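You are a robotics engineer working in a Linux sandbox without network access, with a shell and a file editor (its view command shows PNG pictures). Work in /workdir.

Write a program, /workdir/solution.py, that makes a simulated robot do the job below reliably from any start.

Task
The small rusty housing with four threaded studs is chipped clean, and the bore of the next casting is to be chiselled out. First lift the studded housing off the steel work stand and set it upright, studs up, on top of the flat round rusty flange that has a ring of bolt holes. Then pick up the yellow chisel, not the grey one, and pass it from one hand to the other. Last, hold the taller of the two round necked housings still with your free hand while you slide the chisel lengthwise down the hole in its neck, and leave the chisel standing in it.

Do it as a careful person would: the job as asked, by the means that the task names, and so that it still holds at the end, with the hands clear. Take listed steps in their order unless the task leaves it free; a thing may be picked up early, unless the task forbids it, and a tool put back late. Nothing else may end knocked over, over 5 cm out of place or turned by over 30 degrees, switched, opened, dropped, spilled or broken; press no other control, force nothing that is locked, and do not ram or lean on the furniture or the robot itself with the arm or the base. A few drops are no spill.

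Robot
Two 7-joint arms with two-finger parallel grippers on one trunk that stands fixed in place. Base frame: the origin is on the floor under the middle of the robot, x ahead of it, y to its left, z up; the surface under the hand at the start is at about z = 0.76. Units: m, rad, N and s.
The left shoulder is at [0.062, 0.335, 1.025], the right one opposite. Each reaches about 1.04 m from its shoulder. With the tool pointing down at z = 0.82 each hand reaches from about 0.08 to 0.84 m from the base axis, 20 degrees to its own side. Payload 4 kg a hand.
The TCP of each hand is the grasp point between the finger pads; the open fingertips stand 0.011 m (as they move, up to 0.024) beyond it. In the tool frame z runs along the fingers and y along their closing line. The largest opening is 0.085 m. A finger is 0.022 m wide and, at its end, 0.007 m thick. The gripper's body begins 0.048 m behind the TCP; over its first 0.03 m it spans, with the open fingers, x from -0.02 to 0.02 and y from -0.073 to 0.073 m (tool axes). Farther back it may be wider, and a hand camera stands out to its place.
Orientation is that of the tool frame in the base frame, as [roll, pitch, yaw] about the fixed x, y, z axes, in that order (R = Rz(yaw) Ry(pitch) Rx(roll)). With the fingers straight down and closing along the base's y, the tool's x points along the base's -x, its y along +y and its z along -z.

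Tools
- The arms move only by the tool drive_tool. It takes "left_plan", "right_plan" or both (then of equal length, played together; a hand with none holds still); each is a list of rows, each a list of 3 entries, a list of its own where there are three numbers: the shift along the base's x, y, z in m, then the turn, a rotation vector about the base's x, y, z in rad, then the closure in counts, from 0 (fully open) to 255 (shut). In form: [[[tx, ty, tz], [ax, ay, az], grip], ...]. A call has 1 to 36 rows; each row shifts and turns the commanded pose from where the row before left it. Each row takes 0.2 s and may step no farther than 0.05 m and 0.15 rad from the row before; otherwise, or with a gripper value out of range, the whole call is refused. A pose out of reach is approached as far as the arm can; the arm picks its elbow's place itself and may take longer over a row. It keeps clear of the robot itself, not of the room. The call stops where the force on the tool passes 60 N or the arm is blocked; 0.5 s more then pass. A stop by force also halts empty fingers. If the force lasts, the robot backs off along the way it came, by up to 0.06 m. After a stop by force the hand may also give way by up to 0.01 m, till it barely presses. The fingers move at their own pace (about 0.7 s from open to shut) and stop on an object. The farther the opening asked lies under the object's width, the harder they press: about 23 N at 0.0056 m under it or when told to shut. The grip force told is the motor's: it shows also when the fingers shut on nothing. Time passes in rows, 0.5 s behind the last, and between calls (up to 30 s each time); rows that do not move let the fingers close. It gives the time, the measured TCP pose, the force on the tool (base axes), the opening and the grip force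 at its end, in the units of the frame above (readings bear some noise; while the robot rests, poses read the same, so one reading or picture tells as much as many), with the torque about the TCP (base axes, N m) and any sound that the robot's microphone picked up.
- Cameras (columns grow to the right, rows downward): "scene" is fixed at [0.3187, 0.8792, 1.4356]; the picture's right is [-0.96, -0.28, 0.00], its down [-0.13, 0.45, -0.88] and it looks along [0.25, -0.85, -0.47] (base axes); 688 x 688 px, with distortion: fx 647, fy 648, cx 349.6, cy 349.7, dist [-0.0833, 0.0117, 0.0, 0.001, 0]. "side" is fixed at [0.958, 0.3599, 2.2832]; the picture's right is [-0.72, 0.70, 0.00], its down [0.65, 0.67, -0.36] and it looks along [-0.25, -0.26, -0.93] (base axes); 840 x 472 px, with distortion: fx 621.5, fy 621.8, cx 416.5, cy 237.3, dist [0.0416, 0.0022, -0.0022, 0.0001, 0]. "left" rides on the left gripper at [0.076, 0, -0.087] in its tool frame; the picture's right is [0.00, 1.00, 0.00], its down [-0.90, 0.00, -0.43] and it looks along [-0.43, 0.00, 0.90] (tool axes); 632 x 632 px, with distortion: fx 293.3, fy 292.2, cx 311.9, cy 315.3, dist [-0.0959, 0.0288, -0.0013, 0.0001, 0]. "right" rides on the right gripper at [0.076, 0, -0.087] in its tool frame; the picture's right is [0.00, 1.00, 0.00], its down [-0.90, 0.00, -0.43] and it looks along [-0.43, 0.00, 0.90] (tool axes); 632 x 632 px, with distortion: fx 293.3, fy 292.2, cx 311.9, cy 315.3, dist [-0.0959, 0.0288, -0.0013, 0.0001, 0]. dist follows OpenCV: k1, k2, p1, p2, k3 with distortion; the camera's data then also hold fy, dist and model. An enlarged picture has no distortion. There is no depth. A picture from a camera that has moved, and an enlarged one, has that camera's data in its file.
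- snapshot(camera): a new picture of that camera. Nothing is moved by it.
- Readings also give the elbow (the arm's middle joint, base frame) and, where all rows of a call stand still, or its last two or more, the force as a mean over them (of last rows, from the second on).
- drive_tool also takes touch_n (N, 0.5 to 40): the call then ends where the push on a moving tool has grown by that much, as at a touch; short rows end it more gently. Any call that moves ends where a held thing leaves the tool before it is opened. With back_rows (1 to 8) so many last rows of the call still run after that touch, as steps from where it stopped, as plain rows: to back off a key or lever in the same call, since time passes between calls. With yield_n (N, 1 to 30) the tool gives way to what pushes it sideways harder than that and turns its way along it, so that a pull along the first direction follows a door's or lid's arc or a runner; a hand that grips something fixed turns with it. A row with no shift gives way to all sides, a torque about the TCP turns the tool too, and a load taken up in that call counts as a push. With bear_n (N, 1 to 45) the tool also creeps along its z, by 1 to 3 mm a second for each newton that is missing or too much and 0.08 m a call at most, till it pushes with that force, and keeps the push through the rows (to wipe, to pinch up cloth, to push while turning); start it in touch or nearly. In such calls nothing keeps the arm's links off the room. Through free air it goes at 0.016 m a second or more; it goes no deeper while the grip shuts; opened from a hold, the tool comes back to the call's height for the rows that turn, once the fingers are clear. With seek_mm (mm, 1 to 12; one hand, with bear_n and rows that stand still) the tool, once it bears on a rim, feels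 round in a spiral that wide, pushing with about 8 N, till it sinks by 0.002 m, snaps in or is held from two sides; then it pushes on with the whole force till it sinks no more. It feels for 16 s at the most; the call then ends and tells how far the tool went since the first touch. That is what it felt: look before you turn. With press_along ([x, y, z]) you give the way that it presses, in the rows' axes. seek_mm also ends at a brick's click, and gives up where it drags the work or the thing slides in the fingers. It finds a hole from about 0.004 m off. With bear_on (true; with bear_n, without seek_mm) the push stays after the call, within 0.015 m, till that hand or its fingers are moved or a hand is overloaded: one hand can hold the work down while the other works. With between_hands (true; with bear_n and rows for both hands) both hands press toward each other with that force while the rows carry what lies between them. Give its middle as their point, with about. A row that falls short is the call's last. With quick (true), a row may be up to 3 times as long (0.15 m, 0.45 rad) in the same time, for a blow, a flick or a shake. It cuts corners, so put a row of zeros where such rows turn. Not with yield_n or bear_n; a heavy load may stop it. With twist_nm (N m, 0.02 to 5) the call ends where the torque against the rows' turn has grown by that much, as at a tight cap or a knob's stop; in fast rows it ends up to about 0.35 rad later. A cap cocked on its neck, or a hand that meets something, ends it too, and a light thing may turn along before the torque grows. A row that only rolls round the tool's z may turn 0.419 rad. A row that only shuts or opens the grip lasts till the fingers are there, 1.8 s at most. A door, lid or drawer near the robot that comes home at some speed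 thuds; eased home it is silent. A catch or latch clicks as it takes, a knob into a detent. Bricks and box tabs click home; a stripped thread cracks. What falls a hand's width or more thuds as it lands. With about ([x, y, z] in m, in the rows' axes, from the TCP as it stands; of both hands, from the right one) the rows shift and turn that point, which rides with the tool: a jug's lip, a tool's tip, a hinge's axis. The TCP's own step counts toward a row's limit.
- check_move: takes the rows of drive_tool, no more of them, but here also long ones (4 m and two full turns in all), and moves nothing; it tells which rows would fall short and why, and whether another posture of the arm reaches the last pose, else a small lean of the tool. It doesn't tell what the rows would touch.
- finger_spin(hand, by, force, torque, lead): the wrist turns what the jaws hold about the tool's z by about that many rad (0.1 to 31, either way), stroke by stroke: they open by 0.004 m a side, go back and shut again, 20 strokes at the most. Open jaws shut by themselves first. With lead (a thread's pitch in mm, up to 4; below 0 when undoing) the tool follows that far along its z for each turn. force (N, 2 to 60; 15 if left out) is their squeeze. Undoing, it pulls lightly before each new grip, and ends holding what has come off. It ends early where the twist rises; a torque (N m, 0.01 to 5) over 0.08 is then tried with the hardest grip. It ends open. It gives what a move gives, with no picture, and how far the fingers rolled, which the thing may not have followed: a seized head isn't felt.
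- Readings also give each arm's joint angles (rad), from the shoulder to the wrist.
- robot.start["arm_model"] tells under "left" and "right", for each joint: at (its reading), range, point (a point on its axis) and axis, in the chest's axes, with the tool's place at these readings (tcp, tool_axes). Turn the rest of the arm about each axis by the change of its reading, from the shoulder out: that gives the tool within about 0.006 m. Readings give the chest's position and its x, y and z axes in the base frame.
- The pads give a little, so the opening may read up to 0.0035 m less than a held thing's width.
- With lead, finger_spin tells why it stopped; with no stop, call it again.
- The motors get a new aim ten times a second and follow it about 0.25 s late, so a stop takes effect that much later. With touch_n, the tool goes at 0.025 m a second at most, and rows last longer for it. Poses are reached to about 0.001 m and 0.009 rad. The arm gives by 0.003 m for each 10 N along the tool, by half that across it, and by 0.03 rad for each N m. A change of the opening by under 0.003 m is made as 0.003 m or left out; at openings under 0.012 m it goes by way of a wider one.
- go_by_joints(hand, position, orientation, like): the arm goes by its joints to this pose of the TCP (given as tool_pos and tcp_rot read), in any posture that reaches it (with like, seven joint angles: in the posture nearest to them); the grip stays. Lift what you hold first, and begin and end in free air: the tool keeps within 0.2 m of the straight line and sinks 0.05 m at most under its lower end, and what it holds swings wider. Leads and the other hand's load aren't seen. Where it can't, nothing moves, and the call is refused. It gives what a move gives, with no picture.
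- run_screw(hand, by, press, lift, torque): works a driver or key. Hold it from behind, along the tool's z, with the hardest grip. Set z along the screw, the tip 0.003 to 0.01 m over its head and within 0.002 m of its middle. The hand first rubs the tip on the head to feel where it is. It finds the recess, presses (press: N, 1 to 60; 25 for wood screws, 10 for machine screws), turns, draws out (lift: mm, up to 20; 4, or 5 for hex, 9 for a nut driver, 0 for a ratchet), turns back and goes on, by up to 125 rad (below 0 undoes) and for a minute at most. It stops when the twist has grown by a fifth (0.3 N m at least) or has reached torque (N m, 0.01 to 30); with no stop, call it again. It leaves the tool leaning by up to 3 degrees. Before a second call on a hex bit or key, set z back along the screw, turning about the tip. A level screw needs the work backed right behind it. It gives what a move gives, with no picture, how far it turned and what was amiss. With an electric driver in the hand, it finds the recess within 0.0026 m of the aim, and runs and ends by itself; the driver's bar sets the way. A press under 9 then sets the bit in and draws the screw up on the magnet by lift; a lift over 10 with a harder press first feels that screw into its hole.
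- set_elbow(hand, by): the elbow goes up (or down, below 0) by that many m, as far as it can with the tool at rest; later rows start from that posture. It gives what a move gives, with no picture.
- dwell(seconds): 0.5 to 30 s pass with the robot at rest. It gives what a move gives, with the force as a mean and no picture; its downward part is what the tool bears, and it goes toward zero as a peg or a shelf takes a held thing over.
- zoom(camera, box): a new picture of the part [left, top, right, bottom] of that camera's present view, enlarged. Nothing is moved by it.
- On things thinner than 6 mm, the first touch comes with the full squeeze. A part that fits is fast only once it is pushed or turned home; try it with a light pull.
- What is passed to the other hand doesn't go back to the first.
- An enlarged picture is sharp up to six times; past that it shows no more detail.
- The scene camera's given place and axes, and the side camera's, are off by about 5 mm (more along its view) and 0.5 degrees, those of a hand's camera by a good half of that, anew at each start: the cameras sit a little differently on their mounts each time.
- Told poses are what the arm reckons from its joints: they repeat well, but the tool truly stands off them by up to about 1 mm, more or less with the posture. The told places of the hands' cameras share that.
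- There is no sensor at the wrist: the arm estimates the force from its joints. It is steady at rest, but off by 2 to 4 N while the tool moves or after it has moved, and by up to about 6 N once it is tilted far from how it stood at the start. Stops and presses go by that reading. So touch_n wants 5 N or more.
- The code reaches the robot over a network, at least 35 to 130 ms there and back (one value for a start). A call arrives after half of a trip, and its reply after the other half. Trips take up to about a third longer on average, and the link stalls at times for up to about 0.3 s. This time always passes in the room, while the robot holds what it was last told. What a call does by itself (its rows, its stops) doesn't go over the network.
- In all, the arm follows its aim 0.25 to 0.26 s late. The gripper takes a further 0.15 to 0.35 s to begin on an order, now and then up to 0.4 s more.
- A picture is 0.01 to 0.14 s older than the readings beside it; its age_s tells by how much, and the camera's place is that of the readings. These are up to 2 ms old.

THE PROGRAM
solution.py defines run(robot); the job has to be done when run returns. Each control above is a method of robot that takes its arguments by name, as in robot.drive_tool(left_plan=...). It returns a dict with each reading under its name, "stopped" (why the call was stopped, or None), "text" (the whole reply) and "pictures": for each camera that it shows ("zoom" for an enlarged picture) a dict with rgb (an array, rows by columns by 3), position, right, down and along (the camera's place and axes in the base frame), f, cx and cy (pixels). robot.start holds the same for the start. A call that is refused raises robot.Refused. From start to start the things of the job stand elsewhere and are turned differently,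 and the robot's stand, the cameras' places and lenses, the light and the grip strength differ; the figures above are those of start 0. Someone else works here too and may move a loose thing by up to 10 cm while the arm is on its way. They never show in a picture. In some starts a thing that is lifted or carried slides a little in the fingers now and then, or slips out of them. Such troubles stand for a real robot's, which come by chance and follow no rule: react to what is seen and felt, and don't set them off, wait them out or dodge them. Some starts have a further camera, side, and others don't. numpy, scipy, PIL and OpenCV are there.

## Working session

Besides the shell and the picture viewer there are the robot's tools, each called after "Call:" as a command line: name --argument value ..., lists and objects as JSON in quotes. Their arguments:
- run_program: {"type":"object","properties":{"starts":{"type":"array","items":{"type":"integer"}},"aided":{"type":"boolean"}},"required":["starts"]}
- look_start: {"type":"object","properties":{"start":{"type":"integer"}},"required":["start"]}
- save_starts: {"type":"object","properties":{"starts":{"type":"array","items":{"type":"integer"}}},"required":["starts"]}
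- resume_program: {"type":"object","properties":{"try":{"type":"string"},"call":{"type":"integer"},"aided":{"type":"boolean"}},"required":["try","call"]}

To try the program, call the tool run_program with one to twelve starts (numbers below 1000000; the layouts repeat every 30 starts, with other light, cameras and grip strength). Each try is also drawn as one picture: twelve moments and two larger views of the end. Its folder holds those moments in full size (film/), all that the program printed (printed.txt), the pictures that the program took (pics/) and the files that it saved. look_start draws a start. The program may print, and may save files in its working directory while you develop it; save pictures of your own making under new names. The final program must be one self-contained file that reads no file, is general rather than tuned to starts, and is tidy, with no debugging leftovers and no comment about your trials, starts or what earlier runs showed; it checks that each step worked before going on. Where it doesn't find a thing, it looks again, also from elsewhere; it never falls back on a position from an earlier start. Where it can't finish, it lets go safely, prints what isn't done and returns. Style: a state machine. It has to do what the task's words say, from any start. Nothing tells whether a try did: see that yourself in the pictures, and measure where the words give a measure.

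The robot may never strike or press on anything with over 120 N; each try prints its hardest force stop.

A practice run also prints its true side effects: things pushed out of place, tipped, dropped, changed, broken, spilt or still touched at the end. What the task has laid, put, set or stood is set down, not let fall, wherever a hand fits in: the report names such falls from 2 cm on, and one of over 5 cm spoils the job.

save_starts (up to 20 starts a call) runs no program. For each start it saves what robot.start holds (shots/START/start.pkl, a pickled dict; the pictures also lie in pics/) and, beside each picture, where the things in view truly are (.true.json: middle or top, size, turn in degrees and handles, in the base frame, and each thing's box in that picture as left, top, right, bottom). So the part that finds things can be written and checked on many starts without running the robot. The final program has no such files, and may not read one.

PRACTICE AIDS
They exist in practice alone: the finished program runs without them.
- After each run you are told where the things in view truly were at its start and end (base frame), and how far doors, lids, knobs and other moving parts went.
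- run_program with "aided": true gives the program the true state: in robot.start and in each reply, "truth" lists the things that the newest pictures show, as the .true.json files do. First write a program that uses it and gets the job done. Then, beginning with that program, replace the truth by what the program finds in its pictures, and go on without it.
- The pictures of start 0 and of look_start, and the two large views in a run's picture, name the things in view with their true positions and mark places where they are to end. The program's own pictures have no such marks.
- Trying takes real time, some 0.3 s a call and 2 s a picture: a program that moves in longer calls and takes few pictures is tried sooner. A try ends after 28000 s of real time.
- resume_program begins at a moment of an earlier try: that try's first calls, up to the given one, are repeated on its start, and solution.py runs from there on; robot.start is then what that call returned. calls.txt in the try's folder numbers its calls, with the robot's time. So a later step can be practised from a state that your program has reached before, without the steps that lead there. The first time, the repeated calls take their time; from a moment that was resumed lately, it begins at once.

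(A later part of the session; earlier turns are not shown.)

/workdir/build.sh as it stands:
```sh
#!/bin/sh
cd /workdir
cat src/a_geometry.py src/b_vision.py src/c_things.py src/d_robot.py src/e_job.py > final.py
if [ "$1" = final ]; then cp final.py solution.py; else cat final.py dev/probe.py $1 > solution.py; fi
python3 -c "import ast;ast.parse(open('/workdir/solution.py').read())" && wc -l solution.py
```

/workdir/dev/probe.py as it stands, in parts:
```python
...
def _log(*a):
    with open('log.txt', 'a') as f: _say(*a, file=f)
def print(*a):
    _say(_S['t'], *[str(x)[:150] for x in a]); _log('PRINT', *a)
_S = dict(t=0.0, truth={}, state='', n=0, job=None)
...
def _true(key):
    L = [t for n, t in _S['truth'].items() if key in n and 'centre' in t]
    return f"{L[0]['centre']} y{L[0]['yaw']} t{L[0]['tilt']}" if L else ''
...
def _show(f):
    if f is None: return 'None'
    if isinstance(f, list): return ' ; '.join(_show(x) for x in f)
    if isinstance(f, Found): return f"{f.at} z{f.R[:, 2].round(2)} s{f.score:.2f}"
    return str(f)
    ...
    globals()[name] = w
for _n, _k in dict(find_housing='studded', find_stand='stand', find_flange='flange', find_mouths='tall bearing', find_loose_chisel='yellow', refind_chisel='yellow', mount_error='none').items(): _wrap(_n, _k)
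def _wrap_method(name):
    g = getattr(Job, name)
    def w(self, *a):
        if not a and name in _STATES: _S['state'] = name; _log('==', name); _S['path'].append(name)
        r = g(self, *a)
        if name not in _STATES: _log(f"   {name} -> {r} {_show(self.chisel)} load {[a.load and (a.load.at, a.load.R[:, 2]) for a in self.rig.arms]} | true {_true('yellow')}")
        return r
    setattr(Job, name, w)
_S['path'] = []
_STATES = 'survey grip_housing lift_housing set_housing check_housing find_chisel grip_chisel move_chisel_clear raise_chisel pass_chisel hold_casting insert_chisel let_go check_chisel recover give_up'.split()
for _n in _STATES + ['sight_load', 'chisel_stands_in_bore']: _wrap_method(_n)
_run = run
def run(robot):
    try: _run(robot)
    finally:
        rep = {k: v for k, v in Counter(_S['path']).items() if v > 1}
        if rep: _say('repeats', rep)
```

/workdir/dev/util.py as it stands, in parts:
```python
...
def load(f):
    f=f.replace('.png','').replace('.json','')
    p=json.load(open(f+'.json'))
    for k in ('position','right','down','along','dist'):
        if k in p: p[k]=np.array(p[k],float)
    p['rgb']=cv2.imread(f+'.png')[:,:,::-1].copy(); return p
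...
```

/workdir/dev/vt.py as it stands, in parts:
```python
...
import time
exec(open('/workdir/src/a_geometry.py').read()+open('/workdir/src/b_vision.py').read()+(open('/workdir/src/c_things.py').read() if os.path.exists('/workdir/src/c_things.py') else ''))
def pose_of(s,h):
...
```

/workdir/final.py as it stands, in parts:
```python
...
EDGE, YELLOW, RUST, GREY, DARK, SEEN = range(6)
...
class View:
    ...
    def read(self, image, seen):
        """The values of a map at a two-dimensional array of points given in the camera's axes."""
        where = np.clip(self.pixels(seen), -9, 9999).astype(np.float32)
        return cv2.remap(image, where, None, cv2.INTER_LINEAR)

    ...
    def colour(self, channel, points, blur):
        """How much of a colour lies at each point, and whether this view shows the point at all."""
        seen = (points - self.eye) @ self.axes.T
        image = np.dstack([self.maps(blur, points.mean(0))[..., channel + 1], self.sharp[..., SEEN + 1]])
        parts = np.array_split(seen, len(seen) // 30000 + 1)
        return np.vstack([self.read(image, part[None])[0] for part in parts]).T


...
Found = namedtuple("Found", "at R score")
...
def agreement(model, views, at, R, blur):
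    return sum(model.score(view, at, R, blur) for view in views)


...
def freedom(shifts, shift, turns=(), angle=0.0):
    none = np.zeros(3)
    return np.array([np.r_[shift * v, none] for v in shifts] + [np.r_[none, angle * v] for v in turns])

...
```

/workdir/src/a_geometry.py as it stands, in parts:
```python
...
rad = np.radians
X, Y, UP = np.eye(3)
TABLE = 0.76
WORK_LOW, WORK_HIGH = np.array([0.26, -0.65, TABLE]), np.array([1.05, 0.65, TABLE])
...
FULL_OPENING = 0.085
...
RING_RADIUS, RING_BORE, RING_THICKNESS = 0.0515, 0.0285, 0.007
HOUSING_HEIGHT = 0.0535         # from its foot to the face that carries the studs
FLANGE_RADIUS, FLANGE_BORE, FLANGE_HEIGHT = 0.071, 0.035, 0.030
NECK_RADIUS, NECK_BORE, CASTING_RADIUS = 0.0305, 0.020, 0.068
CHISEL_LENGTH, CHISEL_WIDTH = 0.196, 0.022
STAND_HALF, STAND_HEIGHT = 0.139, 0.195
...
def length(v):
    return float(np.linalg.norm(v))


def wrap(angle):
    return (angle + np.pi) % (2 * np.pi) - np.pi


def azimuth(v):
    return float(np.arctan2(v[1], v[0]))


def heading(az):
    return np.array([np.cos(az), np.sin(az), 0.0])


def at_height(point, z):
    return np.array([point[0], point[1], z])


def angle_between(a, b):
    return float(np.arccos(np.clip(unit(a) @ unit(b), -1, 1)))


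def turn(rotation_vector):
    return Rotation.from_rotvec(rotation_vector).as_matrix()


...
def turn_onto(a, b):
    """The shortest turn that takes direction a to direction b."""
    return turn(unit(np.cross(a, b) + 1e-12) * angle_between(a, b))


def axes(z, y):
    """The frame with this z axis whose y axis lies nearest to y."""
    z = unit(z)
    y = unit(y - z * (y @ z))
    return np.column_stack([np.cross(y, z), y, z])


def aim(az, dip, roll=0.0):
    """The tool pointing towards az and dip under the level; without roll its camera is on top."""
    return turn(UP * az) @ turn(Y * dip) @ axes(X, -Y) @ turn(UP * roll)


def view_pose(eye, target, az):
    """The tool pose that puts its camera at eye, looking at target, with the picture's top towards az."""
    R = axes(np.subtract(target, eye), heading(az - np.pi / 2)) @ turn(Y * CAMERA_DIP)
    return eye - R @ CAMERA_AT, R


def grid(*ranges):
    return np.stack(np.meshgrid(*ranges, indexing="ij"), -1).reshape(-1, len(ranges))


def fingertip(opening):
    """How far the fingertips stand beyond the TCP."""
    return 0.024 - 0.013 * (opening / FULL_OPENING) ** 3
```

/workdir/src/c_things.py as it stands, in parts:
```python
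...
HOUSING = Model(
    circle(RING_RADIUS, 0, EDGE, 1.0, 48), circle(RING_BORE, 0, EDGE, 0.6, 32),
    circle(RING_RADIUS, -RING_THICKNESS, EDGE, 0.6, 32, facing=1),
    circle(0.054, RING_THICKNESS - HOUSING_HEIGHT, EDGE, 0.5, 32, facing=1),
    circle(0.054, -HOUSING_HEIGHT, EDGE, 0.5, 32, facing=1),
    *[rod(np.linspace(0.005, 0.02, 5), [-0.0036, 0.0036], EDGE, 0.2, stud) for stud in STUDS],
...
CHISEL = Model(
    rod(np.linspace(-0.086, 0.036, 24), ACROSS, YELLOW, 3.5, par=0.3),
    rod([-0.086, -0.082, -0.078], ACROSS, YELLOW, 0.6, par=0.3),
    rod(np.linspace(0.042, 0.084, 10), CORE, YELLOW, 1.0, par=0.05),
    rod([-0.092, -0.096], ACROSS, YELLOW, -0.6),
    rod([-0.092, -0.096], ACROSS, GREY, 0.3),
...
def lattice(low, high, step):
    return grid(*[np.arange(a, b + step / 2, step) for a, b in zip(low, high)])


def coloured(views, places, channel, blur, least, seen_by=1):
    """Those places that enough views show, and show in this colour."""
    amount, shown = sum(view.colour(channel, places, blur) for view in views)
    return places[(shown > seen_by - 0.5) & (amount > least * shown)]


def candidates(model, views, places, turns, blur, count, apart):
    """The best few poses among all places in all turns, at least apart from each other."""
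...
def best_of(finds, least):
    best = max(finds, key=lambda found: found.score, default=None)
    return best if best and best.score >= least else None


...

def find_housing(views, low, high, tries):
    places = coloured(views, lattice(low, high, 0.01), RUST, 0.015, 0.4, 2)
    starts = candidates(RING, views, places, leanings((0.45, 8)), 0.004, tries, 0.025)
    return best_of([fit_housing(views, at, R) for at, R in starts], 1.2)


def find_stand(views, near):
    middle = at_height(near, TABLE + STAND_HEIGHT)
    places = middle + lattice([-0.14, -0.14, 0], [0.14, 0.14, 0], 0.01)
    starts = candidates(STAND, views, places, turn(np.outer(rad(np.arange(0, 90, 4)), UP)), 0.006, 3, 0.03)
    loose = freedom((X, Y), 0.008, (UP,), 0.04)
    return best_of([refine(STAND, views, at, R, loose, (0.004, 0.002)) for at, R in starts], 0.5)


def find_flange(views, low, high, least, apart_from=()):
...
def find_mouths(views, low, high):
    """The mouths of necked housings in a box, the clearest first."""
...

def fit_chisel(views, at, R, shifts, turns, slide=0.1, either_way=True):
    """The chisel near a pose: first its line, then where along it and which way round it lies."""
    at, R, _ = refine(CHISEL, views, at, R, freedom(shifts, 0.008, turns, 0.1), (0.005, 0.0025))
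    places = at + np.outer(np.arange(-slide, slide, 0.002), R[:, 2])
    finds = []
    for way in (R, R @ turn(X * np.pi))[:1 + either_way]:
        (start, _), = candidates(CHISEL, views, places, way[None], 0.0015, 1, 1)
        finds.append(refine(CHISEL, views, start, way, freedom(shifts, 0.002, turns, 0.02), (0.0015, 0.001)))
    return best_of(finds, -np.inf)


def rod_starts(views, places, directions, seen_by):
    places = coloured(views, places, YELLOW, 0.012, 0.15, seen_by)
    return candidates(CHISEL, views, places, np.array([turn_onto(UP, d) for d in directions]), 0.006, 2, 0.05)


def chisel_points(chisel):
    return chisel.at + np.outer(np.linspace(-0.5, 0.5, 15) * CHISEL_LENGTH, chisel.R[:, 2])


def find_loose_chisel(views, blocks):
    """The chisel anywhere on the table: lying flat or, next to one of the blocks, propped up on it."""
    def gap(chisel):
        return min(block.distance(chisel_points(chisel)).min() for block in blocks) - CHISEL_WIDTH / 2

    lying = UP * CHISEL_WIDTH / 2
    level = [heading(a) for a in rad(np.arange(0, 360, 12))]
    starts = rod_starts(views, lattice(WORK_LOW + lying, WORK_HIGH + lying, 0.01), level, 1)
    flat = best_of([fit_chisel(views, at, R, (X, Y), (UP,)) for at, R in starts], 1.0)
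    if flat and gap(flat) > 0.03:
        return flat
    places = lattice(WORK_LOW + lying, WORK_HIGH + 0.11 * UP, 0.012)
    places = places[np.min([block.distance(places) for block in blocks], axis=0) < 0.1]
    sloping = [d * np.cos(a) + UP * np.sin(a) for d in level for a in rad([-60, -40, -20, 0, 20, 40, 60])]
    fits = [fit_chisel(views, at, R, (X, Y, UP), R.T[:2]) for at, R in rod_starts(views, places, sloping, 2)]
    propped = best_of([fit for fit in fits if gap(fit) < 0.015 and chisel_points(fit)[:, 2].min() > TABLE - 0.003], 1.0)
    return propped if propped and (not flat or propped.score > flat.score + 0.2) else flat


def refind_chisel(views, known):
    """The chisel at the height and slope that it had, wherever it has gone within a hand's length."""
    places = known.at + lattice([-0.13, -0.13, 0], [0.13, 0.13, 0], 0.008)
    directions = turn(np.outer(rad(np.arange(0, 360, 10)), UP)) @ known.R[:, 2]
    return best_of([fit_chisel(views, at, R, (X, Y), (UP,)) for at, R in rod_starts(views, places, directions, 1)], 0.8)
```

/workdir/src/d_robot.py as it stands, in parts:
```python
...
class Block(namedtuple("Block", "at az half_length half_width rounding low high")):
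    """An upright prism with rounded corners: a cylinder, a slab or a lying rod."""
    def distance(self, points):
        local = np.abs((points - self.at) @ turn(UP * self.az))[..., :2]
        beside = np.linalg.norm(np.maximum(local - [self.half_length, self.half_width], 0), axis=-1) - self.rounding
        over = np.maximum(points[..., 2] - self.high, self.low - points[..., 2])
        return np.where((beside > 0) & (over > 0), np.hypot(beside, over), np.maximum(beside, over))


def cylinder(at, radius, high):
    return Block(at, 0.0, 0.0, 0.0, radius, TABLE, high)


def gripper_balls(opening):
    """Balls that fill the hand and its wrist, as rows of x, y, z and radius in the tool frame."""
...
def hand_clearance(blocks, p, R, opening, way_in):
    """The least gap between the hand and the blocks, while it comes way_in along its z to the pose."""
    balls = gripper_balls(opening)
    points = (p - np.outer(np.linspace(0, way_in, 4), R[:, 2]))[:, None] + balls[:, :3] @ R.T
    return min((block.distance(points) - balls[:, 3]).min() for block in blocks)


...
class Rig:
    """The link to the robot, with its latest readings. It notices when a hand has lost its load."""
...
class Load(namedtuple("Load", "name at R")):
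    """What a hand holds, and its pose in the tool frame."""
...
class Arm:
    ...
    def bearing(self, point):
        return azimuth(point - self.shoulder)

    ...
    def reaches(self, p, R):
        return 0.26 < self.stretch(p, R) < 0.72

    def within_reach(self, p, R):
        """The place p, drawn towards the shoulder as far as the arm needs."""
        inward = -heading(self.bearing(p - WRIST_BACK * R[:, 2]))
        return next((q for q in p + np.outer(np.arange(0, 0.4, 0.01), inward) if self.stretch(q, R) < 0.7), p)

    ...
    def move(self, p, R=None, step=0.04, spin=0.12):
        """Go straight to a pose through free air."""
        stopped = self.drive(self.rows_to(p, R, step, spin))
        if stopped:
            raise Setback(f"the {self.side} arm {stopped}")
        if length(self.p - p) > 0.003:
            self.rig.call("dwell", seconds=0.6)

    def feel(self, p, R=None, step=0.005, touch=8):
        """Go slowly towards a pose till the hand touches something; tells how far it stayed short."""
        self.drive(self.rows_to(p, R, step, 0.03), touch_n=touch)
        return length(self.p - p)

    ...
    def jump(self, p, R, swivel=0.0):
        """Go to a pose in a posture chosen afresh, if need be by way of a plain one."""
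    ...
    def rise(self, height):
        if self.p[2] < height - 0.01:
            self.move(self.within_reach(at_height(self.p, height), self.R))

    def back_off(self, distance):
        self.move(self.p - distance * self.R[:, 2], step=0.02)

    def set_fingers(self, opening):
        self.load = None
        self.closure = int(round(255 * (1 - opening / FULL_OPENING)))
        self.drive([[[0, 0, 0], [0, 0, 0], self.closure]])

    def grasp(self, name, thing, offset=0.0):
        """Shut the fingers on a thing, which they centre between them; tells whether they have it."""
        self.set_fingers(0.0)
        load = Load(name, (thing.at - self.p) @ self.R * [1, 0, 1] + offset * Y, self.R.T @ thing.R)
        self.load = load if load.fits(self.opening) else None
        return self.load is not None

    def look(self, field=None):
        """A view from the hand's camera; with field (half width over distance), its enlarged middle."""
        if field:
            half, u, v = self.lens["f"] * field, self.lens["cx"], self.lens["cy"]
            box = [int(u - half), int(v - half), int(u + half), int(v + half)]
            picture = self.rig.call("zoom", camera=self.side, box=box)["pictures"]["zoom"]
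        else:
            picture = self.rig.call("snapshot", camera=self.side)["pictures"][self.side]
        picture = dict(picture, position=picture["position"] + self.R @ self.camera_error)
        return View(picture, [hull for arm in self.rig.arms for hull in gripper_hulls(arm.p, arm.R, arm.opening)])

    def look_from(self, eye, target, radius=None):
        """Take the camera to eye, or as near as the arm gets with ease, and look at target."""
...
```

```bash
cd /workdir && python3 - <<'E'
s=open('src/c_things.py').read()
s=s.replace("def find_housing(views, low, high, tries):","def find_housing(views, low, high, tries):").replace("for at, R in starts], 1.2)","for at, R in starts], 1.45)")
a=s.index("def chisel_points"); b=s.index("def refind_chisel")
s=s[:a]+'''def chisel_points(chisel):
    return chisel.at + np.outer(np.linspace(-0.5, 0.5, 15) * CHISEL_LENGTH, chisel.R[:, 2])


def chisel_gap(chisel, blocks):
    return min(block.distance(chisel_points(chisel)).min() for block in blocks) - CHISEL_WIDTH / 2


def find_flat_chisel(views):
    lying = UP * CHISEL_WIDTH / 2
    level = [heading(a) for a in rad(np.arange(0, 360, 12))]
    starts = rod_starts(views, lattice(WORK_LOW + lying, WORK_HIGH + lying, 0.01), level, 1)
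    return best_of([fit_chisel(views, at, R, (X, Y), (UP,)) for at, R in starts], 1.3)


def find_propped_chisel(views, blocks):
    """The chisel at any slope, resting on one of the blocks."""
    places = lattice(WORK_LOW + UP * CHISEL_WIDTH / 2, WORK_HIGH + 0.11 * UP, 0.012)
    places = places[np.min([block.distance(places) for block in blocks], axis=0) < 0.1]
    sloping = [turn(UP * az) @ turn(Y * slope) @ X for az, slope in rad(grid(np.arange(0, 360, 15), np.arange(-60, 61, 20)))]
    fits = [fit_chisel(views, at, R, (X, Y, UP), R.T[:2]) for at, R in rod_starts(views, places, sloping, 2)]
    return best_of([fit for fit in fits
                    if chisel_gap(fit, blocks) < 0.015 and chisel_points(fit)[:, 2].min() > TABLE - 0.003], 1.3)


def find_loose_chisel(views, blocks):
    """The chisel wherever it has come to rest; it counts as lying flat unless the views clearly say otherwise."""
    flat = find_flat_chisel(views)
    if flat and chisel_gap(flat, blocks) > 0.03:
        return flat
    propped = find_propped_chisel(views, blocks)
    if not (flat and propped):
        return flat or propped
    flat_fit, propped_fit = agreement(CHISEL, views, np.array([flat.at, propped.at]), np.array([flat.R, propped.R]), 0.001)
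    return propped if propped_fit > 1.1 * flat_fit else flat


'''+s[b:]
s=s.replace("rod_starts(views, places, directions, 1)], 0.8)","rod_starts(views, places, directions, 1)], 1.2)")
a=s.index("def fit_chisel"); b=s.index("def rod_starts")
s=s[:a]+'''def fit_chisel(views, at, R, shifts, turns, slide=0.1, either_way=True):
    """The chisel near a pose: first its line, then where along it and which way round it lies."""
    at, R, _ = refine(CHISEL, views, at, R, freedom(shifts, 0.008, turns, 0.1), (0.005, 0.0025))
    places = at + np.outer(np.arange(-slide, slide, 0.002), R[:, 2])
    finds = []
    for way in (R, R @ turn(X * np.pi))[:1 + either_way]:
        (start, _), = candidates(CHISEL, views, places, way[None], 0.0015, 1, 1)
        finds.append(refine(CHISEL, views, start, way, freedom(shifts, 0.002, turns, 0.02), (0.0015, 0.001)))
    return best_of(finds, -np.inf)


'''+s[b:]
open('src/c_things.py','w').write(s)
E
cat > src/e_job.py <<'E'


# ---------------------------------------------------------------- the job

CRUISE = TABLE + 0.34           # an empty hand passes over everything at this height
CARRY = TABLE + 0.16            # a level chisel passes over the castings at this height
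MEETING = np.array([0.55, 0.06, TABLE + 0.19])      # where both hands work with ease
OFFER_AZ = {"right": rad(45), "left": rad(-45)}
LOOKOUTS = {"left": [((0.62, 0.16, 1.33), (0.78, 0.16, TABLE)), ((0.50, 0.26, 1.33), (0.60, 0.28, TABLE)),
                     ((0.46, 0.48, 1.28), (0.58, 0.42, TABLE))],
            "right": [((0.68, -0.16, 1.33), (0.80, -0.12, TABLE)), ((0.56, -0.18, 1.33), (0.62, -0.22, TABLE)),
                      ((0.46, -0.38, 1.28), (0.50, -0.32, TABLE))]}
OTHER_ANGLES = [np.array(shift) for shift in ((0, 0, 0), (-0.07, 0.04, 0.03), (0.03, -0.05, -0.03))]
PINCH_OPENING, CHISEL_OPENING = 0.026, 0.044
PINCH_DEPTH = 0.0045            # the pinch is centred this far under the housing's upper face
LIFTING_SWIVEL = 1.3            # the elbow swung aside spares the shoulder at long reach
HEAD_GRIP = 0.065               # a grip this far behind the chisel's middle stays out of the bore
ELBOW_ROOM = 0.18               # the hands go no farther than this beyond the work, to keep off the room
MOST_VISITS = 12


class Job:
    """A state machine: each state is a method that does one step, checks it and names the next state."""

    def __init__(self, robot):
        self.rig = Rig(robot)
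        self.left, self.right = self.rig.arms
        self.visits = Counter()
        self.undone = {"housing": "set the studded housing on the flange",
                       "pass": "pass the yellow chisel from hand to hand",
                       "bore": "stand the chisel in the tall housing's bore"}
        self.housing = self.flange = self.stand = self.chisel = self.mouth = self.room_side = None
        self.mouths = []
        self.owner = self.right         # the hand that is to have the chisel; the left one after the pass

    def run(self):
        state = "survey"
        while state != "done":
            self.visits[state] += 1
            if self.visits[state] > MOST_VISITS:
                print(f"Giving up: {state} does not succeed.")
                return self.give_up()
            try:
                state = getattr(self, state)()
            except Setback as setback:
                print(f"{state}: {setback}")
                state = "recover"
        print("The job is done.")

    def other(self, arm):
        return self.left if arm is self.right else self.right

    def other_angle(self, state):
        return OTHER_ANGLES[(self.visits[state] - 1) % len(OTHER_ANGLES)]

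    # ------------------------------------------------------------ the room

    def stand_top(self):
        top = self.stand.at[2]
        return Block(self.stand.at, azimuth(self.stand.R[:, 0]), STAND_HALF, STAND_HALF, 0.0, top - 0.03, top + 0.05)

    def blocks(self):
        """What is known to stand on and beside the table, apart from the chisel."""
        blocks = [cylinder(mouth.at, CASTING_RADIUS, TABLE + CASTING_FOOT) for mouth in self.mouths]
        blocks += [cylinder(mouth.at, NECK_RADIUS + 0.002, mouth.at[2]) for mouth in self.mouths]
        blocks += [cylinder(self.flange.at, FLANGE_RADIUS, self.flange.at[2]),
                   cylinder(self.flange.at, RING_RADIUS + 0.005, self.flange.at[2] + HOUSING_HEIGHT + 0.022)]
        legs = self.stand.at + grid([-1, 1], [-1, 1], [0]) * (STAND_HALF - 0.012) @ self.stand.R.T
        return blocks + [cylinder(leg, 0.018, leg[2]) for leg in legs] + [self.stand_top(), self.room_side]

    def free_spot(self):
        """The place near the meeting point that has room all round."""
        places = MEETING + lattice([-0.02, -0.2, 0], [0.08, 0.1, 0], 0.02)
        room = np.min([block.distance(places - drop * UP) for block in self.blocks() for drop in (0, 0.17)], axis=0)
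        return places[np.argmax(np.minimum(room, 0.18) - 0.2 * np.linalg.norm(places - MEETING, axis=1))]

    def park(self, arm):
        """Take an empty hand up and over to its own side."""
        eye, target = map(np.array, LOOKOUTS[arm.side][-1])
        p, R = view_pose(eye, target, arm.bearing(target))
        if length(arm.p - p) > 0.1:
            arm.rise(CRUISE)
            arm.jump(p, R)

    def look_over_table(self, state):
        return [arm.look_from(eye + self.other_angle(state), np.array(target))
                for arm in self.rig.arms for eye, target in LOOKOUTS[arm.side]]

    def survey(self):
        views = self.look_over_table("survey")
        self.mouths = find_mouths(views, WORK_LOW + 0.04 * UP, WORK_HIGH + 0.17 * UP)[:2]
        self.flange = find_flange(views, WORK_LOW, WORK_HIGH, 1.1, [mouth.at for mouth in self.mouths])
        self.housing = find_housing(views, WORK_LOW + (STAND_HEIGHT + 0.03) * UP, WORK_HIGH + 0.37 * UP, 8)
        self.stand = self.housing and find_stand(views, self.housing.at)
        self.chisel = find_flat_chisel(views)
        if len(self.mouths) < 2 or not (self.flange and self.housing and self.stand):
            return "survey"
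        self.mouth = max(self.mouths, key=lambda mouth: mouth.at[2])
        outermost = min(thing.at[1] for thing in (self.flange, self.housing, *self.mouths))
        self.room_side = Block(np.array([0.0, outermost - ELBOW_ROOM - 1.0, 0.0]), 0.0, 2.0, 1.0, 0.0, 0.0, 3.0)
        return "grip_housing"

    # ------------------------------------------------------------ the studded housing

    def pinch_pose(self, housing):
        """Across the upper ring, through the window that faces the arm, swung a little towards the arm."""
        up, outward = housing.R[:, 2], heading(self.right.bearing(housing.at))
        window = max((sign * housing.R[:, k] for sign in (-1, 1) for k in (0, 1)), key=lambda way: way @ outward)
        swing = np.clip(np.arctan2(np.cross(window, outward) @ up, window @ outward), -rad(15), rad(15))
        p = housing.at - PINCH_DEPTH * up - 0.042 * turn(up * swing * 0.5) @ window
        return p, axes(turn(up * swing) @ window, up)

    def grip_housing(self):
        arm, rough = self.right, self.housing
        az = arm.bearing(rough.at)
        arm.set_fingers(FULL_OPENING)
        views = [arm.look_from(rough.at - 0.14 * heading(az + side) + 0.24 * UP + 0.4 * self.other_angle("grip_housing"),
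                               rough.at, 0.11) for side in (rad(35), rad(-35))]
        self.housing = find_housing(views, rough.at - 0.03, rough.at + 0.03, 2)
        if not self.housing:
            return "survey"
        p, R = self.pinch_pose(self.housing)
        arm.jump(p - 0.13 * R[:, 2] + 0.04 * R[:, 1], R, LIFTING_SWIVEL)
        arm.set_fingers(PINCH_OPENING)
        arm.move(p - 0.055 * R[:, 2], R, step=0.02)
        now = refine(HOUSING, [arm.look()], self.housing.at, self.housing.R, freedom((X, Y, UP), 0.004), (0.002, 0.001))
        in_place = now.score > 0.9 and length(now.at - self.housing.at) < 0.012
        if in_place and arm.feel(p, R, touch=10) < 0.006 and arm.grasp("housing", self.housing, PINCH_DEPTH):
            return "lift_housing"
        arm.set_fingers(PINCH_OPENING)
        arm.move(p - 0.12 * R[:, 2], R, step=0.02)
        arm.rise(rough.at[2] + 0.12)
        return "grip_housing"

    def lift_housing(self):
        arm = self.right
        arm.move(arm.p - 0.035 * arm.R[:, 2] + 0.03 * arm.R[:, 1], step=0.008)
        arm.move(arm.p - 0.06 * heading(arm.bearing(arm.p)) + 0.015 * UP, step=0.02)
        arm.move(at_height(self.free_spot() - 0.1 * Y + 0.07 * X, arm.p[2]), aim(rad(-10), rad(8), -np.pi / 2), 0.03, 0.08)
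        return "set_housing"

    def setting_pose(self, az):
        """The hand's pose with the housing upright in the middle of the flange."""
        R = aim(az, 0.0, -np.pi / 2)
        return self.flange.at + HOUSING_HEIGHT * UP - R @ self.right.load.at, R

    def setting_direction(self):
        """The way to the flange on which the lower knuckle keeps clear of the chisel."""
        if not self.chisel:
            return rad(-30)
        lying = Block(self.chisel.at, azimuth(self.chisel.R[:, 2]), CHISEL_LENGTH / 2, 0.0, 0.014, TABLE, TABLE + 0.06)

        def merit(az):
            knuckle = at_height(self.flange.at, TABLE + 0.02) - np.outer(np.linspace(0.08, 0.18, 6), heading(az))
            return min(lying.distance(knuckle).min(), 0.04) - 0.01 * abs(az - rad(-30))
        return max(rad(np.arange(-70, 16, 5)), key=merit)

    def sight_housing(self):
        """Measure where the housing sits in the fingers by now."""
        arm = self.right
        R = arm.R
        seen = refine(HOUSING, [arm.look()], *arm.held(), freedom((R[:, 0], R[:, 2]), 0.006, (R[:, 1],), 0.08), (0.004, 0.002, 0.001))
        if seen.score > 0.6:
            arm.note_load(seen)

    def set_housing(self):
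        arm, az = self.right, self.setting_direction()
        p, R = self.setting_pose(az)
        for back, up in ((0.08, 0.16), (0.08, 0.22)):
            arm.move(p - back * heading(az) + up * UP - 0.03 * R[:, 0], aim(az, rad(14), -np.pi / 2), 0.03, 0.08)
            seen = find_flange([arm.look()], self.flange.at - 0.12, self.flange.at + 0.12, 0.7)
            if seen:
                self.flange = seen if length(seen.at - self.flange.at) > 0.008 else self.flange
                break
        arm.move(self.setting_pose(az)[0] + 0.04 * UP, R, 0.025, 0.07)
        self.sight_housing()
        p, R = self.setting_pose(az)
        arm.move(p + 0.015 * UP, R, 0.01)
        for _ in range(3):
            arm.feel(p - 0.012 * UP, R, step=0.002, touch=7)
            if arm.p[2] - p[2] < 0.005:
                break
        if abs(arm.p[2] - p[2]) > 0.009:
            arm.move(p + 0.05 * UP, R, 0.01)
            return "set_housing"
        arm.set_fingers(PINCH_OPENING)
        arm.back_off(0.045)
        arm.move(arm.p - 0.02 * heading(az) + 0.16 * UP, aim(az, rad(30), -np.pi / 2))
        return "check_housing"

    def check_housing(self):
        arm, top = self.right, self.flange.at + HOUSING_HEIGHT * UP
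        arm.set_fingers(FULL_OPENING)
        arm.rise(CRUISE)
        az = arm.bearing(top)
        views = [arm.look_from(top - 0.16 * heading(az + side) + 0.36 * UP + self.other_angle("check_housing"), top, 0.17)
                 for side in (rad(20), rad(-40))]
        self.housing = find_housing(views, top - [0.1, 0.1, 0.035], top + [0.1, 0.1, 0.015], 3)
        if not self.housing:
            return "check_housing"
        off = self.housing.at - top
        if length(off[:2]) > 0.015 or abs(off[2]) > 0.012 or angle_between(self.housing.R[:, 2], UP) > rad(6):
            return "grip_housing"
        del self.undone["housing"]
        return "grip_chisel" if self.chisel else "find_chisel"

    # ------------------------------------------------------------ picking up the chisel

    def find_chisel(self):
        """Look from above where the chisel was last known, then over the whole table."""
        arm, near = self.owner, at_height(self.chisel.at if self.chisel else MEETING, TABLE)
        shift, az = self.other_angle("find_chisel"), arm.bearing(near)
        self.park(self.other(arm))
        arm.rise(CRUISE)
        arm.set_fingers(FULL_OPENING)
        views = [arm.look_from(near - 0.15 * heading(az + side) + 0.48 * UP + shift, near) for side in (rad(60), rad(-60))]
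        self.chisel = find_loose_chisel(views, self.blocks())
        if not self.chisel:
            self.park(arm)
            self.chisel = find_loose_chisel(views + self.look_over_table("find_chisel"), self.blocks())
            return "find_chisel"
        if chisel_gap(self.chisel, self.blocks()) < 0.03:
            middle, across = self.chisel.at, heading(azimuth(self.chisel.R[:, 2]) + np.pi / 2)
            views += [arm.look_from(at_height(middle + side * across, TABLE + 0.48), middle, 0.16) for side in (-0.15, 0.15)]
            self.chisel = find_loose_chisel(views, self.blocks()) or self.chisel
        return "grip_chisel"

    def chisel_grasps(self, arm):
        """Each way for an arm to take the loose chisel: its merit, the pose, and whether it suits the next step."""
        axis, blocks = self.chisel.R[:, 2], self.blocks()
        square = axes(-UP + axis * axis[2], np.cross(UP, axis))
        best_along, best_lean = (0.0, 0.0) if arm is self.right else (-0.045, 15.0)
        pads = grid([-0.011, 0.011], [-CHISEL_OPENING / 2 - 0.007, CHISEL_OPENING / 2 + 0.007], [fingertip(0.02)])
        for along, lean, roll, flip in grid(np.arange(-0.075, 0.05, 0.015), np.arange(-60, 61, 15), [-12, 0, 12], [0, 1]):
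            R = turn(axis * rad(roll)) @ square @ turn(-Y * rad(lean)) @ turn(UP * np.pi * flip)
            if R[2, 2] > -0.2:
                continue
            p = self.chisel.at + along * axis - 0.004 * R[:, 2]
            p = p + R[:, 2] * max(0, TABLE + 0.002 - (p + pads @ R.T)[:, 2].min()) / R[2, 2]
            if not (arm.reaches(p, R) and arm.reaches(p - 0.06 * R[:, 2], R)):
                continue
            gap = hand_clearance(blocks, p, R, CHISEL_OPENING, 0.1)
            gap = min(gap, (p + gripper_balls(0)[:3, :3] @ R.T)[:, 2].min() - TABLE - 0.03)
            in_place = abs(along) < 0.02 if arm is self.right else along < -0.04
            suits = arm is self.owner and not flip and in_place and abs(lean - best_lean) < 20
            merit = (100 * min(gap, 0.008) + 10 * min(gap, 0.03) + 0.5 * suits - 0.01 * abs(roll)
                     - 4 * abs(along - best_along * suits) - 0.003 * abs(lean - best_lean * suits))
            if gap > 0:
                yield merit, p, R, suits

    def grip_chisel(self):
        for arm in (self.owner, self.other(self.owner)):
            grasps = list(self.chisel_grasps(arm))
            if grasps:
                break
        else:
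            return "find_chisel"
        _, p, R, suits = max(grasps, key=lambda grasp: grasp[0])
        self.park(self.other(arm))
        arm.rise(CRUISE)
        arm.jump(arm.within_reach(at_height(p - 0.1 * R[:, 2], CRUISE), R), R)
        arm.set_fingers(CHISEL_OPENING)
        arm.move(arm.within_reach(p - 0.09 * R[:, 2], R), R)
        planned = self.chisel
        self.chisel = refind_chisel([arm.look()], planned)
        if not self.chisel:
            self.chisel = planned
            return "find_chisel"
        swing = turn(UP * wrap(azimuth(self.chisel.R[:, 2]) - azimuth(planned.R[:, 2])))
        if length(self.chisel.at - planned.at) > 0.02 or angle_between(swing @ X, X) > rad(10):
            return "grip_chisel"
        p, R = self.chisel.at + swing @ (p - planned.at), swing @ R
        arm.move(p - 0.04 * R[:, 2], R, step=0.02)
        short = arm.feel(p, R, touch=10)
        now = refind_chisel([arm.look()], self.chisel)
        if now and short < 0.006 and self.lies_between_pads(now, arm) and arm.grasp("chisel", now):
            self.lift_chisel(arm)
            return "raise_chisel" if suits else "move_chisel_clear"
        arm.set_fingers(CHISEL_OPENING)
        arm.move(arm.within_reach(p - 0.1 * R[:, 2], R), step=0.02)
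        return "find_chisel"

    def lies_between_pads(self, now, arm):
        along = abs((now.at - self.chisel.at) @ self.chisel.R[:, 2])
        point = now.at + now.R[:, 2] * ((arm.p - now.at) @ now.R[:, 2])
        return (along < 0.012 and abs((point - arm.p) @ arm.R[:, 1]) < 0.008
                and angle_between(now.R[:, 2], self.chisel.R[:, 2]) < rad(10))

    def lift_chisel(self, arm):
        """Lift the chisel over the castings, after drawing it out from under the work stand if it lies there."""
        points, top = chisel_points(self.chisel), self.stand_top()
        out = heading(azimuth(self.chisel.R[:, 2]))
        out *= np.sign(out @ (arm.p - top.at))
        draw = next((d for d in np.arange(0, 0.2, 0.02)
                     if top.distance(points * [1, 1, 0] + d * out + top.at[2] * UP).min() > 0.025), 0.2)
        if draw:
            arm.move(arm.p + draw * out + 0.01 * UP, step=0.015)
        arm.move(arm.within_reach(arm.p - 0.03 * arm.R[:, 2] + 0.04 * UP, arm.R), step=0.015)
        arm.rise(CARRY + max(0, self.chisel.at[2] - points[:, 2].min()))

    def lay_chisel_down(self, arm):
        """Lay the held chisel flat on the free spot."""
        spot = self.free_spot()
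        arm.move(at_height(spot, max(arm.p[2], spot[2])))
        arm.jump(arm.p, aim(OFFER_AZ[arm.side], np.pi / 2))
        axis = arm.held()[1][:, 2]
        R = turn_onto(axis, axis * [1, 1, 0]) @ arm.R
        p = at_height(spot, TABLE + CHISEL_WIDTH / 2) - R @ arm.load.at
        arm.move(p + 0.04 * UP, R, step=0.02)
        arm.feel(p - 0.005 * UP, R, step=0.003)
        self.chisel = Found(at_height(spot, TABLE + CHISEL_WIDTH / 2), R @ arm.load.R, 0.0)
        arm.set_fingers(CHISEL_OPENING)
        arm.back_off(0.06)

    def move_chisel_clear(self):
        self.lay_chisel_down(self.left if self.left.load else self.right)
        return "grip_chisel"

    # ------------------------------------------------------------ from hand to hand

    @staticmethod
    def hanging_pose(arm, tip, az):
        """The pose in which the held chisel hangs plumb, with its edge at tip."""
        axis = arm.load.R[:, 2]
        R = aim(az, np.arctan2(axis[2], -axis[0]))
        return tip - R @ (arm.load.at + axis * CHISEL_LENGTH / 2), R

    @staticmethod
    def sight_chisel(arm, views, slide):
        """Measure how the chisel sits in a hand, and with slide also how far it has slid; tells whether it was seen."""
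        R, (at, frame) = arm.R, arm.held()
        frame = turn_onto(frame[:, 2], frame[:, 2] - R[:, 1] * (frame[:, 2] @ R[:, 1])) @ frame
        grip = at + frame[:, 2] * ((arm.p - at) @ frame[:, 2])
        leans = turn(np.outer([-0.3, 0.0, 0.3], R[:, 1]))
        seen = best_of([fit_chisel(views, grip + lean @ (at - grip), lean @ frame, (R[:, 0], R[:, 2]), (R[:, 1],), 0.05, False)
                        for lean in leans], 1.0)
        if seen:
            axis = seen.R[:, 2]
            slid = (seen.at - grip) @ axis - (at - grip) @ frame[:, 2]
            arm.note_load(seen if slide else seen._replace(at=seen.at - slid * axis))
        return bool(seen)

    def raise_chisel(self):
        """Bring the chisel over the free spot and stand it up there, edge down."""
        arm, spot = self.owner, self.free_spot()
        az = OFFER_AZ[arm.side]
        p, R = self.hanging_pose(arm, at_height(spot, TABLE + 0.09), az)
        turning_place = at_height(spot - 0.04 * heading(az), max(arm.p[2], CARRY))
        arm.move(turning_place, step=0.03)
        arm.jump(turning_place, aim(az, np.pi / 2))
        arm.move(p, R, spin=0.09)
        return "pass_chisel" if arm is self.right else "hold_casting"

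    @staticmethod
    def take_by_head(arm, chisel, az):
        """Take the upright chisel from the side, near its head; tells whether the hand has it."""
        axis = chisel.R[:, 2]
        p, R = chisel.at - HEAD_GRIP * axis, turn_onto(-UP, axis) @ aim(az, rad(30))
        arm.set_fingers(0.05)
        arm.move(p - 0.05 * R[:, 2], R, step=0.025)
        if arm.feel(p, R, touch=10) < 0.008 and arm.grasp("chisel", chisel):
            return True
        arm.set_fingers(0.05)
        arm.back_off(0.08)
        return False

    def pass_chisel(self):
        giver, taker = self.right, self.left
        az = OFFER_AZ["left"]
        taker.set_fingers(FULL_OPENING)
        taker.jump(giver.held()[0] - 0.11 * heading(az) + 0.11 * UP + 0.3 * self.other_angle("pass_chisel"), aim(az, rad(25)))
        if not self.sight_chisel(giver, [taker.look(), giver.look()], slide=True):
            return "pass_chisel"
        self.chisel = Found(*giver.held(), 0.0)
        if (self.chisel.at - giver.p) @ self.chisel.R[:, 2] > HEAD_GRIP - 0.04:
            self.park(taker)
            return "move_chisel_clear"
        if not self.take_by_head(taker, self.chisel, az):
            return "pass_chisel"
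        self.owner = taker
        giver.set_fingers(0.06)
        giver.back_off(0.045)
        del self.undone["pass"]
        return "hold_casting"

    # ------------------------------------------------------------ into the bore

    def refind_mouth(self, view, spread):
        near = self.mouth.at
        mouths = find_mouths([view], near - spread * (X + Y), near + spread * (X + Y))
        if mouths:
            self.mouths = [mouths[0] if mouth is self.mouth else mouth for mouth in self.mouths]
            self.mouth = mouths[0]
        return bool(mouths)

    def neck_pose(self):
        az = self.right.bearing(self.mouth.at)
        return self.mouth.at - 0.021 * UP - 0.004 * heading(az), aim(az, rad(14)), az

    def hold_casting(self):
        carrier, holder = self.left, self.right
        p, R, az = self.neck_pose()
        wait, hang = self.hanging_pose(carrier, self.mouth.at + 0.09 * heading(az + np.pi / 2) + 0.045 * UP, az - np.pi / 2)
        carrier.move(at_height(carrier.p, wait[2]), hang, step=0.03)
        carrier.move(wait, hang, step=0.03)
        holder.set_fingers(FULL_OPENING)
        lookout = p - 0.10 * heading(az) + 0.14 * UP + 0.4 * self.other_angle("hold_casting")
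        if angle_between(holder.R[:, 2], R[:, 2]) > rad(30):
            holder.jump(at_height(p - 0.28 * heading(az), CRUISE), R)
        holder.move(lookout, R)
        view = holder.look()
        if not self.refind_mouth(view, 0.11) or length(self.neck_pose()[0] - p) > 0.02:
            return "hold_casting"
        if not self.sight_chisel(carrier, [view], slide=False):
            return "hold_casting"
        p, R, az = self.neck_pose()
        holder.move(p - 0.052 * heading(az) + 0.05 * UP, R, step=0.02)
        holder.move(p - 0.046 * heading(az), R, step=0.02)
        if self.refind_mouth(holder.look(), 0.02):
            p = self.neck_pose()[0]
            if holder.feel(p, R, touch=12) < 0.008:
                holder.set_fingers(0.0)
                if abs(holder.opening - 2 * NECK_RADIUS) < 0.006:
                    return "insert_chisel"
        self.release_casting()
        return "hold_casting"

    def release_casting(self):
        arm = self.right
        back = -heading(azimuth(arm.R[:, 2]))
        arm.set_fingers(FULL_OPENING)
        arm.move(arm.p + 0.05 * back, step=0.02)
        arm.move(arm.p + 0.065 * back + 0.13 * UP, step=0.03)

    def chisel_over_mouth(self):
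        """How far the chisel shows beside the bore's middle in the holding hand's picture, or None."""
        sideways = self.right.R[:, 1]
        offsets = np.arange(-0.04, 0.041, 0.001)
        places = (self.mouth.at + np.outer(offsets, sideways))[:, None] + np.outer(np.linspace(0.02, 0.06, 9), UP)
        yellow = self.right.look().colour(YELLOW, places.reshape(-1, 3), 0.001)[0].reshape(len(offsets), -1).mean(1)
        return float(offsets @ yellow / yellow.sum()) if yellow.sum() > 4 else None

    def insert_chisel(self):
        carrier, holder = self.left, self.right
        az = azimuth(holder.R[:, 2]) - np.pi / 2
        self.refind_mouth(holder.look(), 0.012)
        high, R = self.hanging_pose(carrier, self.mouth.at + 0.045 * UP, az)
        floor = self.hanging_pose(carrier, at_height(self.mouth.at, TABLE), az)[0]
        carrier.move(high, R, step=0.02)
        carrier.feel(high - 0.04 * UP, R, step=0.008)
        beside = self.chisel_over_mouth()
        if beside is not None and abs(beside) < 0.008:
            for _ in range(3):
                if carrier.feel(floor + 0.015 * UP, R, touch=7) < 0.05:
                    break
            beside = self.chisel_over_mouth()
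            if carrier.p[2] - floor[2] < 0.065 and beside is not None and abs(beside) < 0.012:
                return "let_go"
        carrier.move(high, R, step=0.015)
        self.release_casting()
        return "hold_casting"

    def let_go(self):
        """Stand the chisel on the bottom of the bore, then take both hands away."""
        for _ in range(3):
            before = self.left.p[2]
            self.left.feel(self.left.p - 0.04 * UP, step=0.002, touch=7)
            if before - self.left.p[2] < 0.002:
                break
        self.left.set_fingers(0.05)
        self.left.back_off(0.12)
        self.release_casting()
        return "check_chisel"

    def chisel_stands_in_bore(self):
        places = self.mouth.at + lattice([-0.024, -0.024, 0.02], [0.024, 0.024, 0.06], 0.008)
        return len(coloured([arm.look() for arm in self.rig.arms], places, YELLOW, 0.003, 0.6, 2)) >= 8

    def check_chisel(self):
        self.left.set_fingers(FULL_OPENING)
        if not self.chisel_stands_in_bore():
            self.chisel = self.mouth
            return "find_chisel"
        del self.undone["bore"]
        return "done"

    def retake_chisel(self):
        """The chisel has slipped over the bore. If it fell in, take it up again so as to set it down properly."""
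        arm, az = self.left, azimuth(self.left.R[:, 2])
        upright = Found(at_height(self.mouth.at, TABLE + CHISEL_LENGTH / 2), turn(X * np.pi), 0.0)
        arm.set_fingers(FULL_OPENING)
        arm.back_off(0.07)
        arm.move(upright.at + HEAD_GRIP * UP - 0.1 * aim(az, rad(30))[:, 2], aim(az, rad(30)), step=0.02)
        if not self.chisel_stands_in_bore():
            return "recover"
        views = [each.look() for each in self.rig.arms]
        seen = refine(CHISEL, views, upright.at, upright.R, freedom((X, Y), 0.005, (X, Y), 0.03), (0.004, 0.002, 0.001))
        return "insert_chisel" if self.take_by_head(arm, seen, az) else "retake_chisel"

    # ------------------------------------------------------------ when a step has gone wrong

    def recover(self):
        """Free the hands that hold nothing, and go on from the step that is due."""
        lost_at, self.rig.lost_at = self.rig.lost_at, None
        if lost_at is not None and "housing" not in self.undone:
            self.chisel = Found(lost_at, np.eye(3), 0.0)
            if self.right.closure == 255 and abs(self.right.opening - 2 * NECK_RADIUS) < 0.006:
                return "retake_chisel"
        for arm in self.rig.arms:
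            if not arm.load:
                self.withdraw(arm)
        if "housing" in self.undone:
            return "set_housing" if self.right.load else "survey"
        if self.owner.load:
            return "pass_chisel" if self.owner is self.right else "hold_casting"
        return "move_chisel_clear" if self.other(self.owner).load else "find_chisel"

    def withdraw(self, arm):
        if arm.p[2] < CRUISE - 0.01:
            arm.set_fingers(min(arm.opening + 0.025, FULL_OPENING))
            arm.move(arm.within_reach(arm.p - 0.1 * arm.R[:, 2], arm.R), step=0.02)
            arm.rise(CRUISE)

    def put_down(self, arm):
        if arm.load.name == "chisel":
            arm.rise(CRUISE)
            self.lay_chisel_down(arm)
        else:
            spot = self.free_spot()
            arm.move(at_height(spot, max(arm.p[2], spot[2])), aim(0.0, rad(15), -np.pi / 2), step=0.02)
            arm.feel(at_height(spot, TABLE), step=0.004)

    def give_up(self):
        for arm in sorted(self.rig.arms, key=lambda arm: bool(arm.load)):
            try:
                if arm.load:
                    self.put_down(arm)
                self.withdraw(arm)
                self.park(arm)
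            except Setback as setback:
                print(setback)
        for step in self.undone.values():
            print(f"Not done: {step}.")


def run(robot):
    Job(robot).run()
E
python3 - <<'E'
s=open('/workdir/src/a_geometry.py').read()
s=s.replace("NECK_RADIUS, NECK_BORE, CASTING_RADIUS = 0.0305, 0.020, 0.068","NECK_RADIUS, NECK_BORE, CASTING_RADIUS, CASTING_FOOT = 0.0305, 0.020, 0.068, 0.040")
open('/workdir/src/a_geometry.py','w').write(s)
s=open('/workdir/src/d_robot.py').read()
s=s.replace('''    def look(self, field=None):''','''    def held(self):
        """The pose of the load."""
        return self.p + self.R @ self.load.at, self.R @ self.load.R

    def note_load(self, seen):
        self.load = Load(self.load.name, (seen.at - self.p) @ self.R, self.R.T @ seen.R)

    def look(self, field=None):''')
open('/workdir/src/d_robot.py','w').write(s)
s=open('/workdir/dev/probe.py').read()
s=s.replace("find_loose_chisel='yellow',","find_loose_chisel='yellow', find_flat_chisel='yellow', find_propped_chisel='yellow',")
a=s.index("def _wrap_method"); b=s.index("_run = run")
s=s[:a]+'''def _wrap_method(name):
    g = getattr(Job, name); static = isinstance(Job.__dict__[name], staticmethod)
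    def w(self, *a, **k):
        _S['job'] = self
        if name in _STATES: _S['state'] = name; _log('==', name); _S['path'].append(name)
        r = g(*a, **k) if static else g(self, *a, **k)
        if name not in _STATES: _log(f"   {name} -> {r} held {[(a.held()[0], a.held()[1][:, 2].round(2), 'in tool', a.load.at, a.load.R[:, 2].round(2)) for a in self.rig.arms if a.load]} | true {_true('studded' if 'housing' in name else 'yellow')}")
        return r
    setattr(Job, name, w)
_S['path'] = []
_STATES = 'survey grip_housing lift_housing set_housing check_housing find_chisel grip_chisel move_chisel_clear raise_chisel pass_chisel hold_casting insert_chisel let_go check_chisel retake_chisel recover give_up'.split()
for _n in _STATES + ['sight_chisel', 'sight_housing', 'chisel_stands_in_bore', 'chisel_over_mouth']: _wrap_method(_n)
_refine = refine
def refine(model, *a):
    r = _refine(model, *a)
    if model is HOUSING and sys._getframe(1).f_code.co_name in ('sight_housing', 'grip_housing'): _log('   refine housing', _show(r))
    return r
import sys
'''+s[b:]
open('/workdir/dev/probe.py','w').write(s)
E
./build.sh; python3 /tmp/t.py 2>&1 | tail -15
```

```text
1346 solution.py
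[0.84 0.1  1.05] [ 0.87  0.26 -0.43] [ 1.28  0.85  1.3   1.37 -1.36  0.45  2.17]
left [0.62 0.17 1.21] 0.5723263388659504 [ 0.35  0.17  0.    1.37  0.17  0.9  -0.17]
left [0.49 0.27 1.22] 0.5125242769531446 [ 0.23 -0.13  0.    1.62  0.15  1.05 -0.17]
left [0.45 0.46 1.17] 0.4580408847569677 [-0.61 -0.15  0.    1.82 -0.47  0.97  0.59]
right [ 0.67 -0.16  1.21] 0.6225587242617902 [ 0.26  0.32  0.    1.14 -0.02  1.02  0.02]
right [ 0.54 -0.19  1.22] 0.5746179584895309 [ 0.38  0.08  0.    1.36  0.19  1.18 -0.2 ]
right [ 0.44 -0.37  1.17] 0.47201110438647703 [-0.32 -0.19  0.    1.77 -0.3   1.11  0.4 ]
Traceback (most recent call last):
  File "/tmp/t.py", line 15, in <module>
    print(j.free_spot())
          ~~~~~~~~~~~^^
  File "/workdir/final.py", line 793, in free_spot
    room = np.min([block.distance(places - drop * UP) for block in self.blocks() for drop in (0, 0.17)], axis=0)
                   ^^^^^^^^^^^^^^
AttributeError: 'NoneType' object has no attribute 'distance'
```

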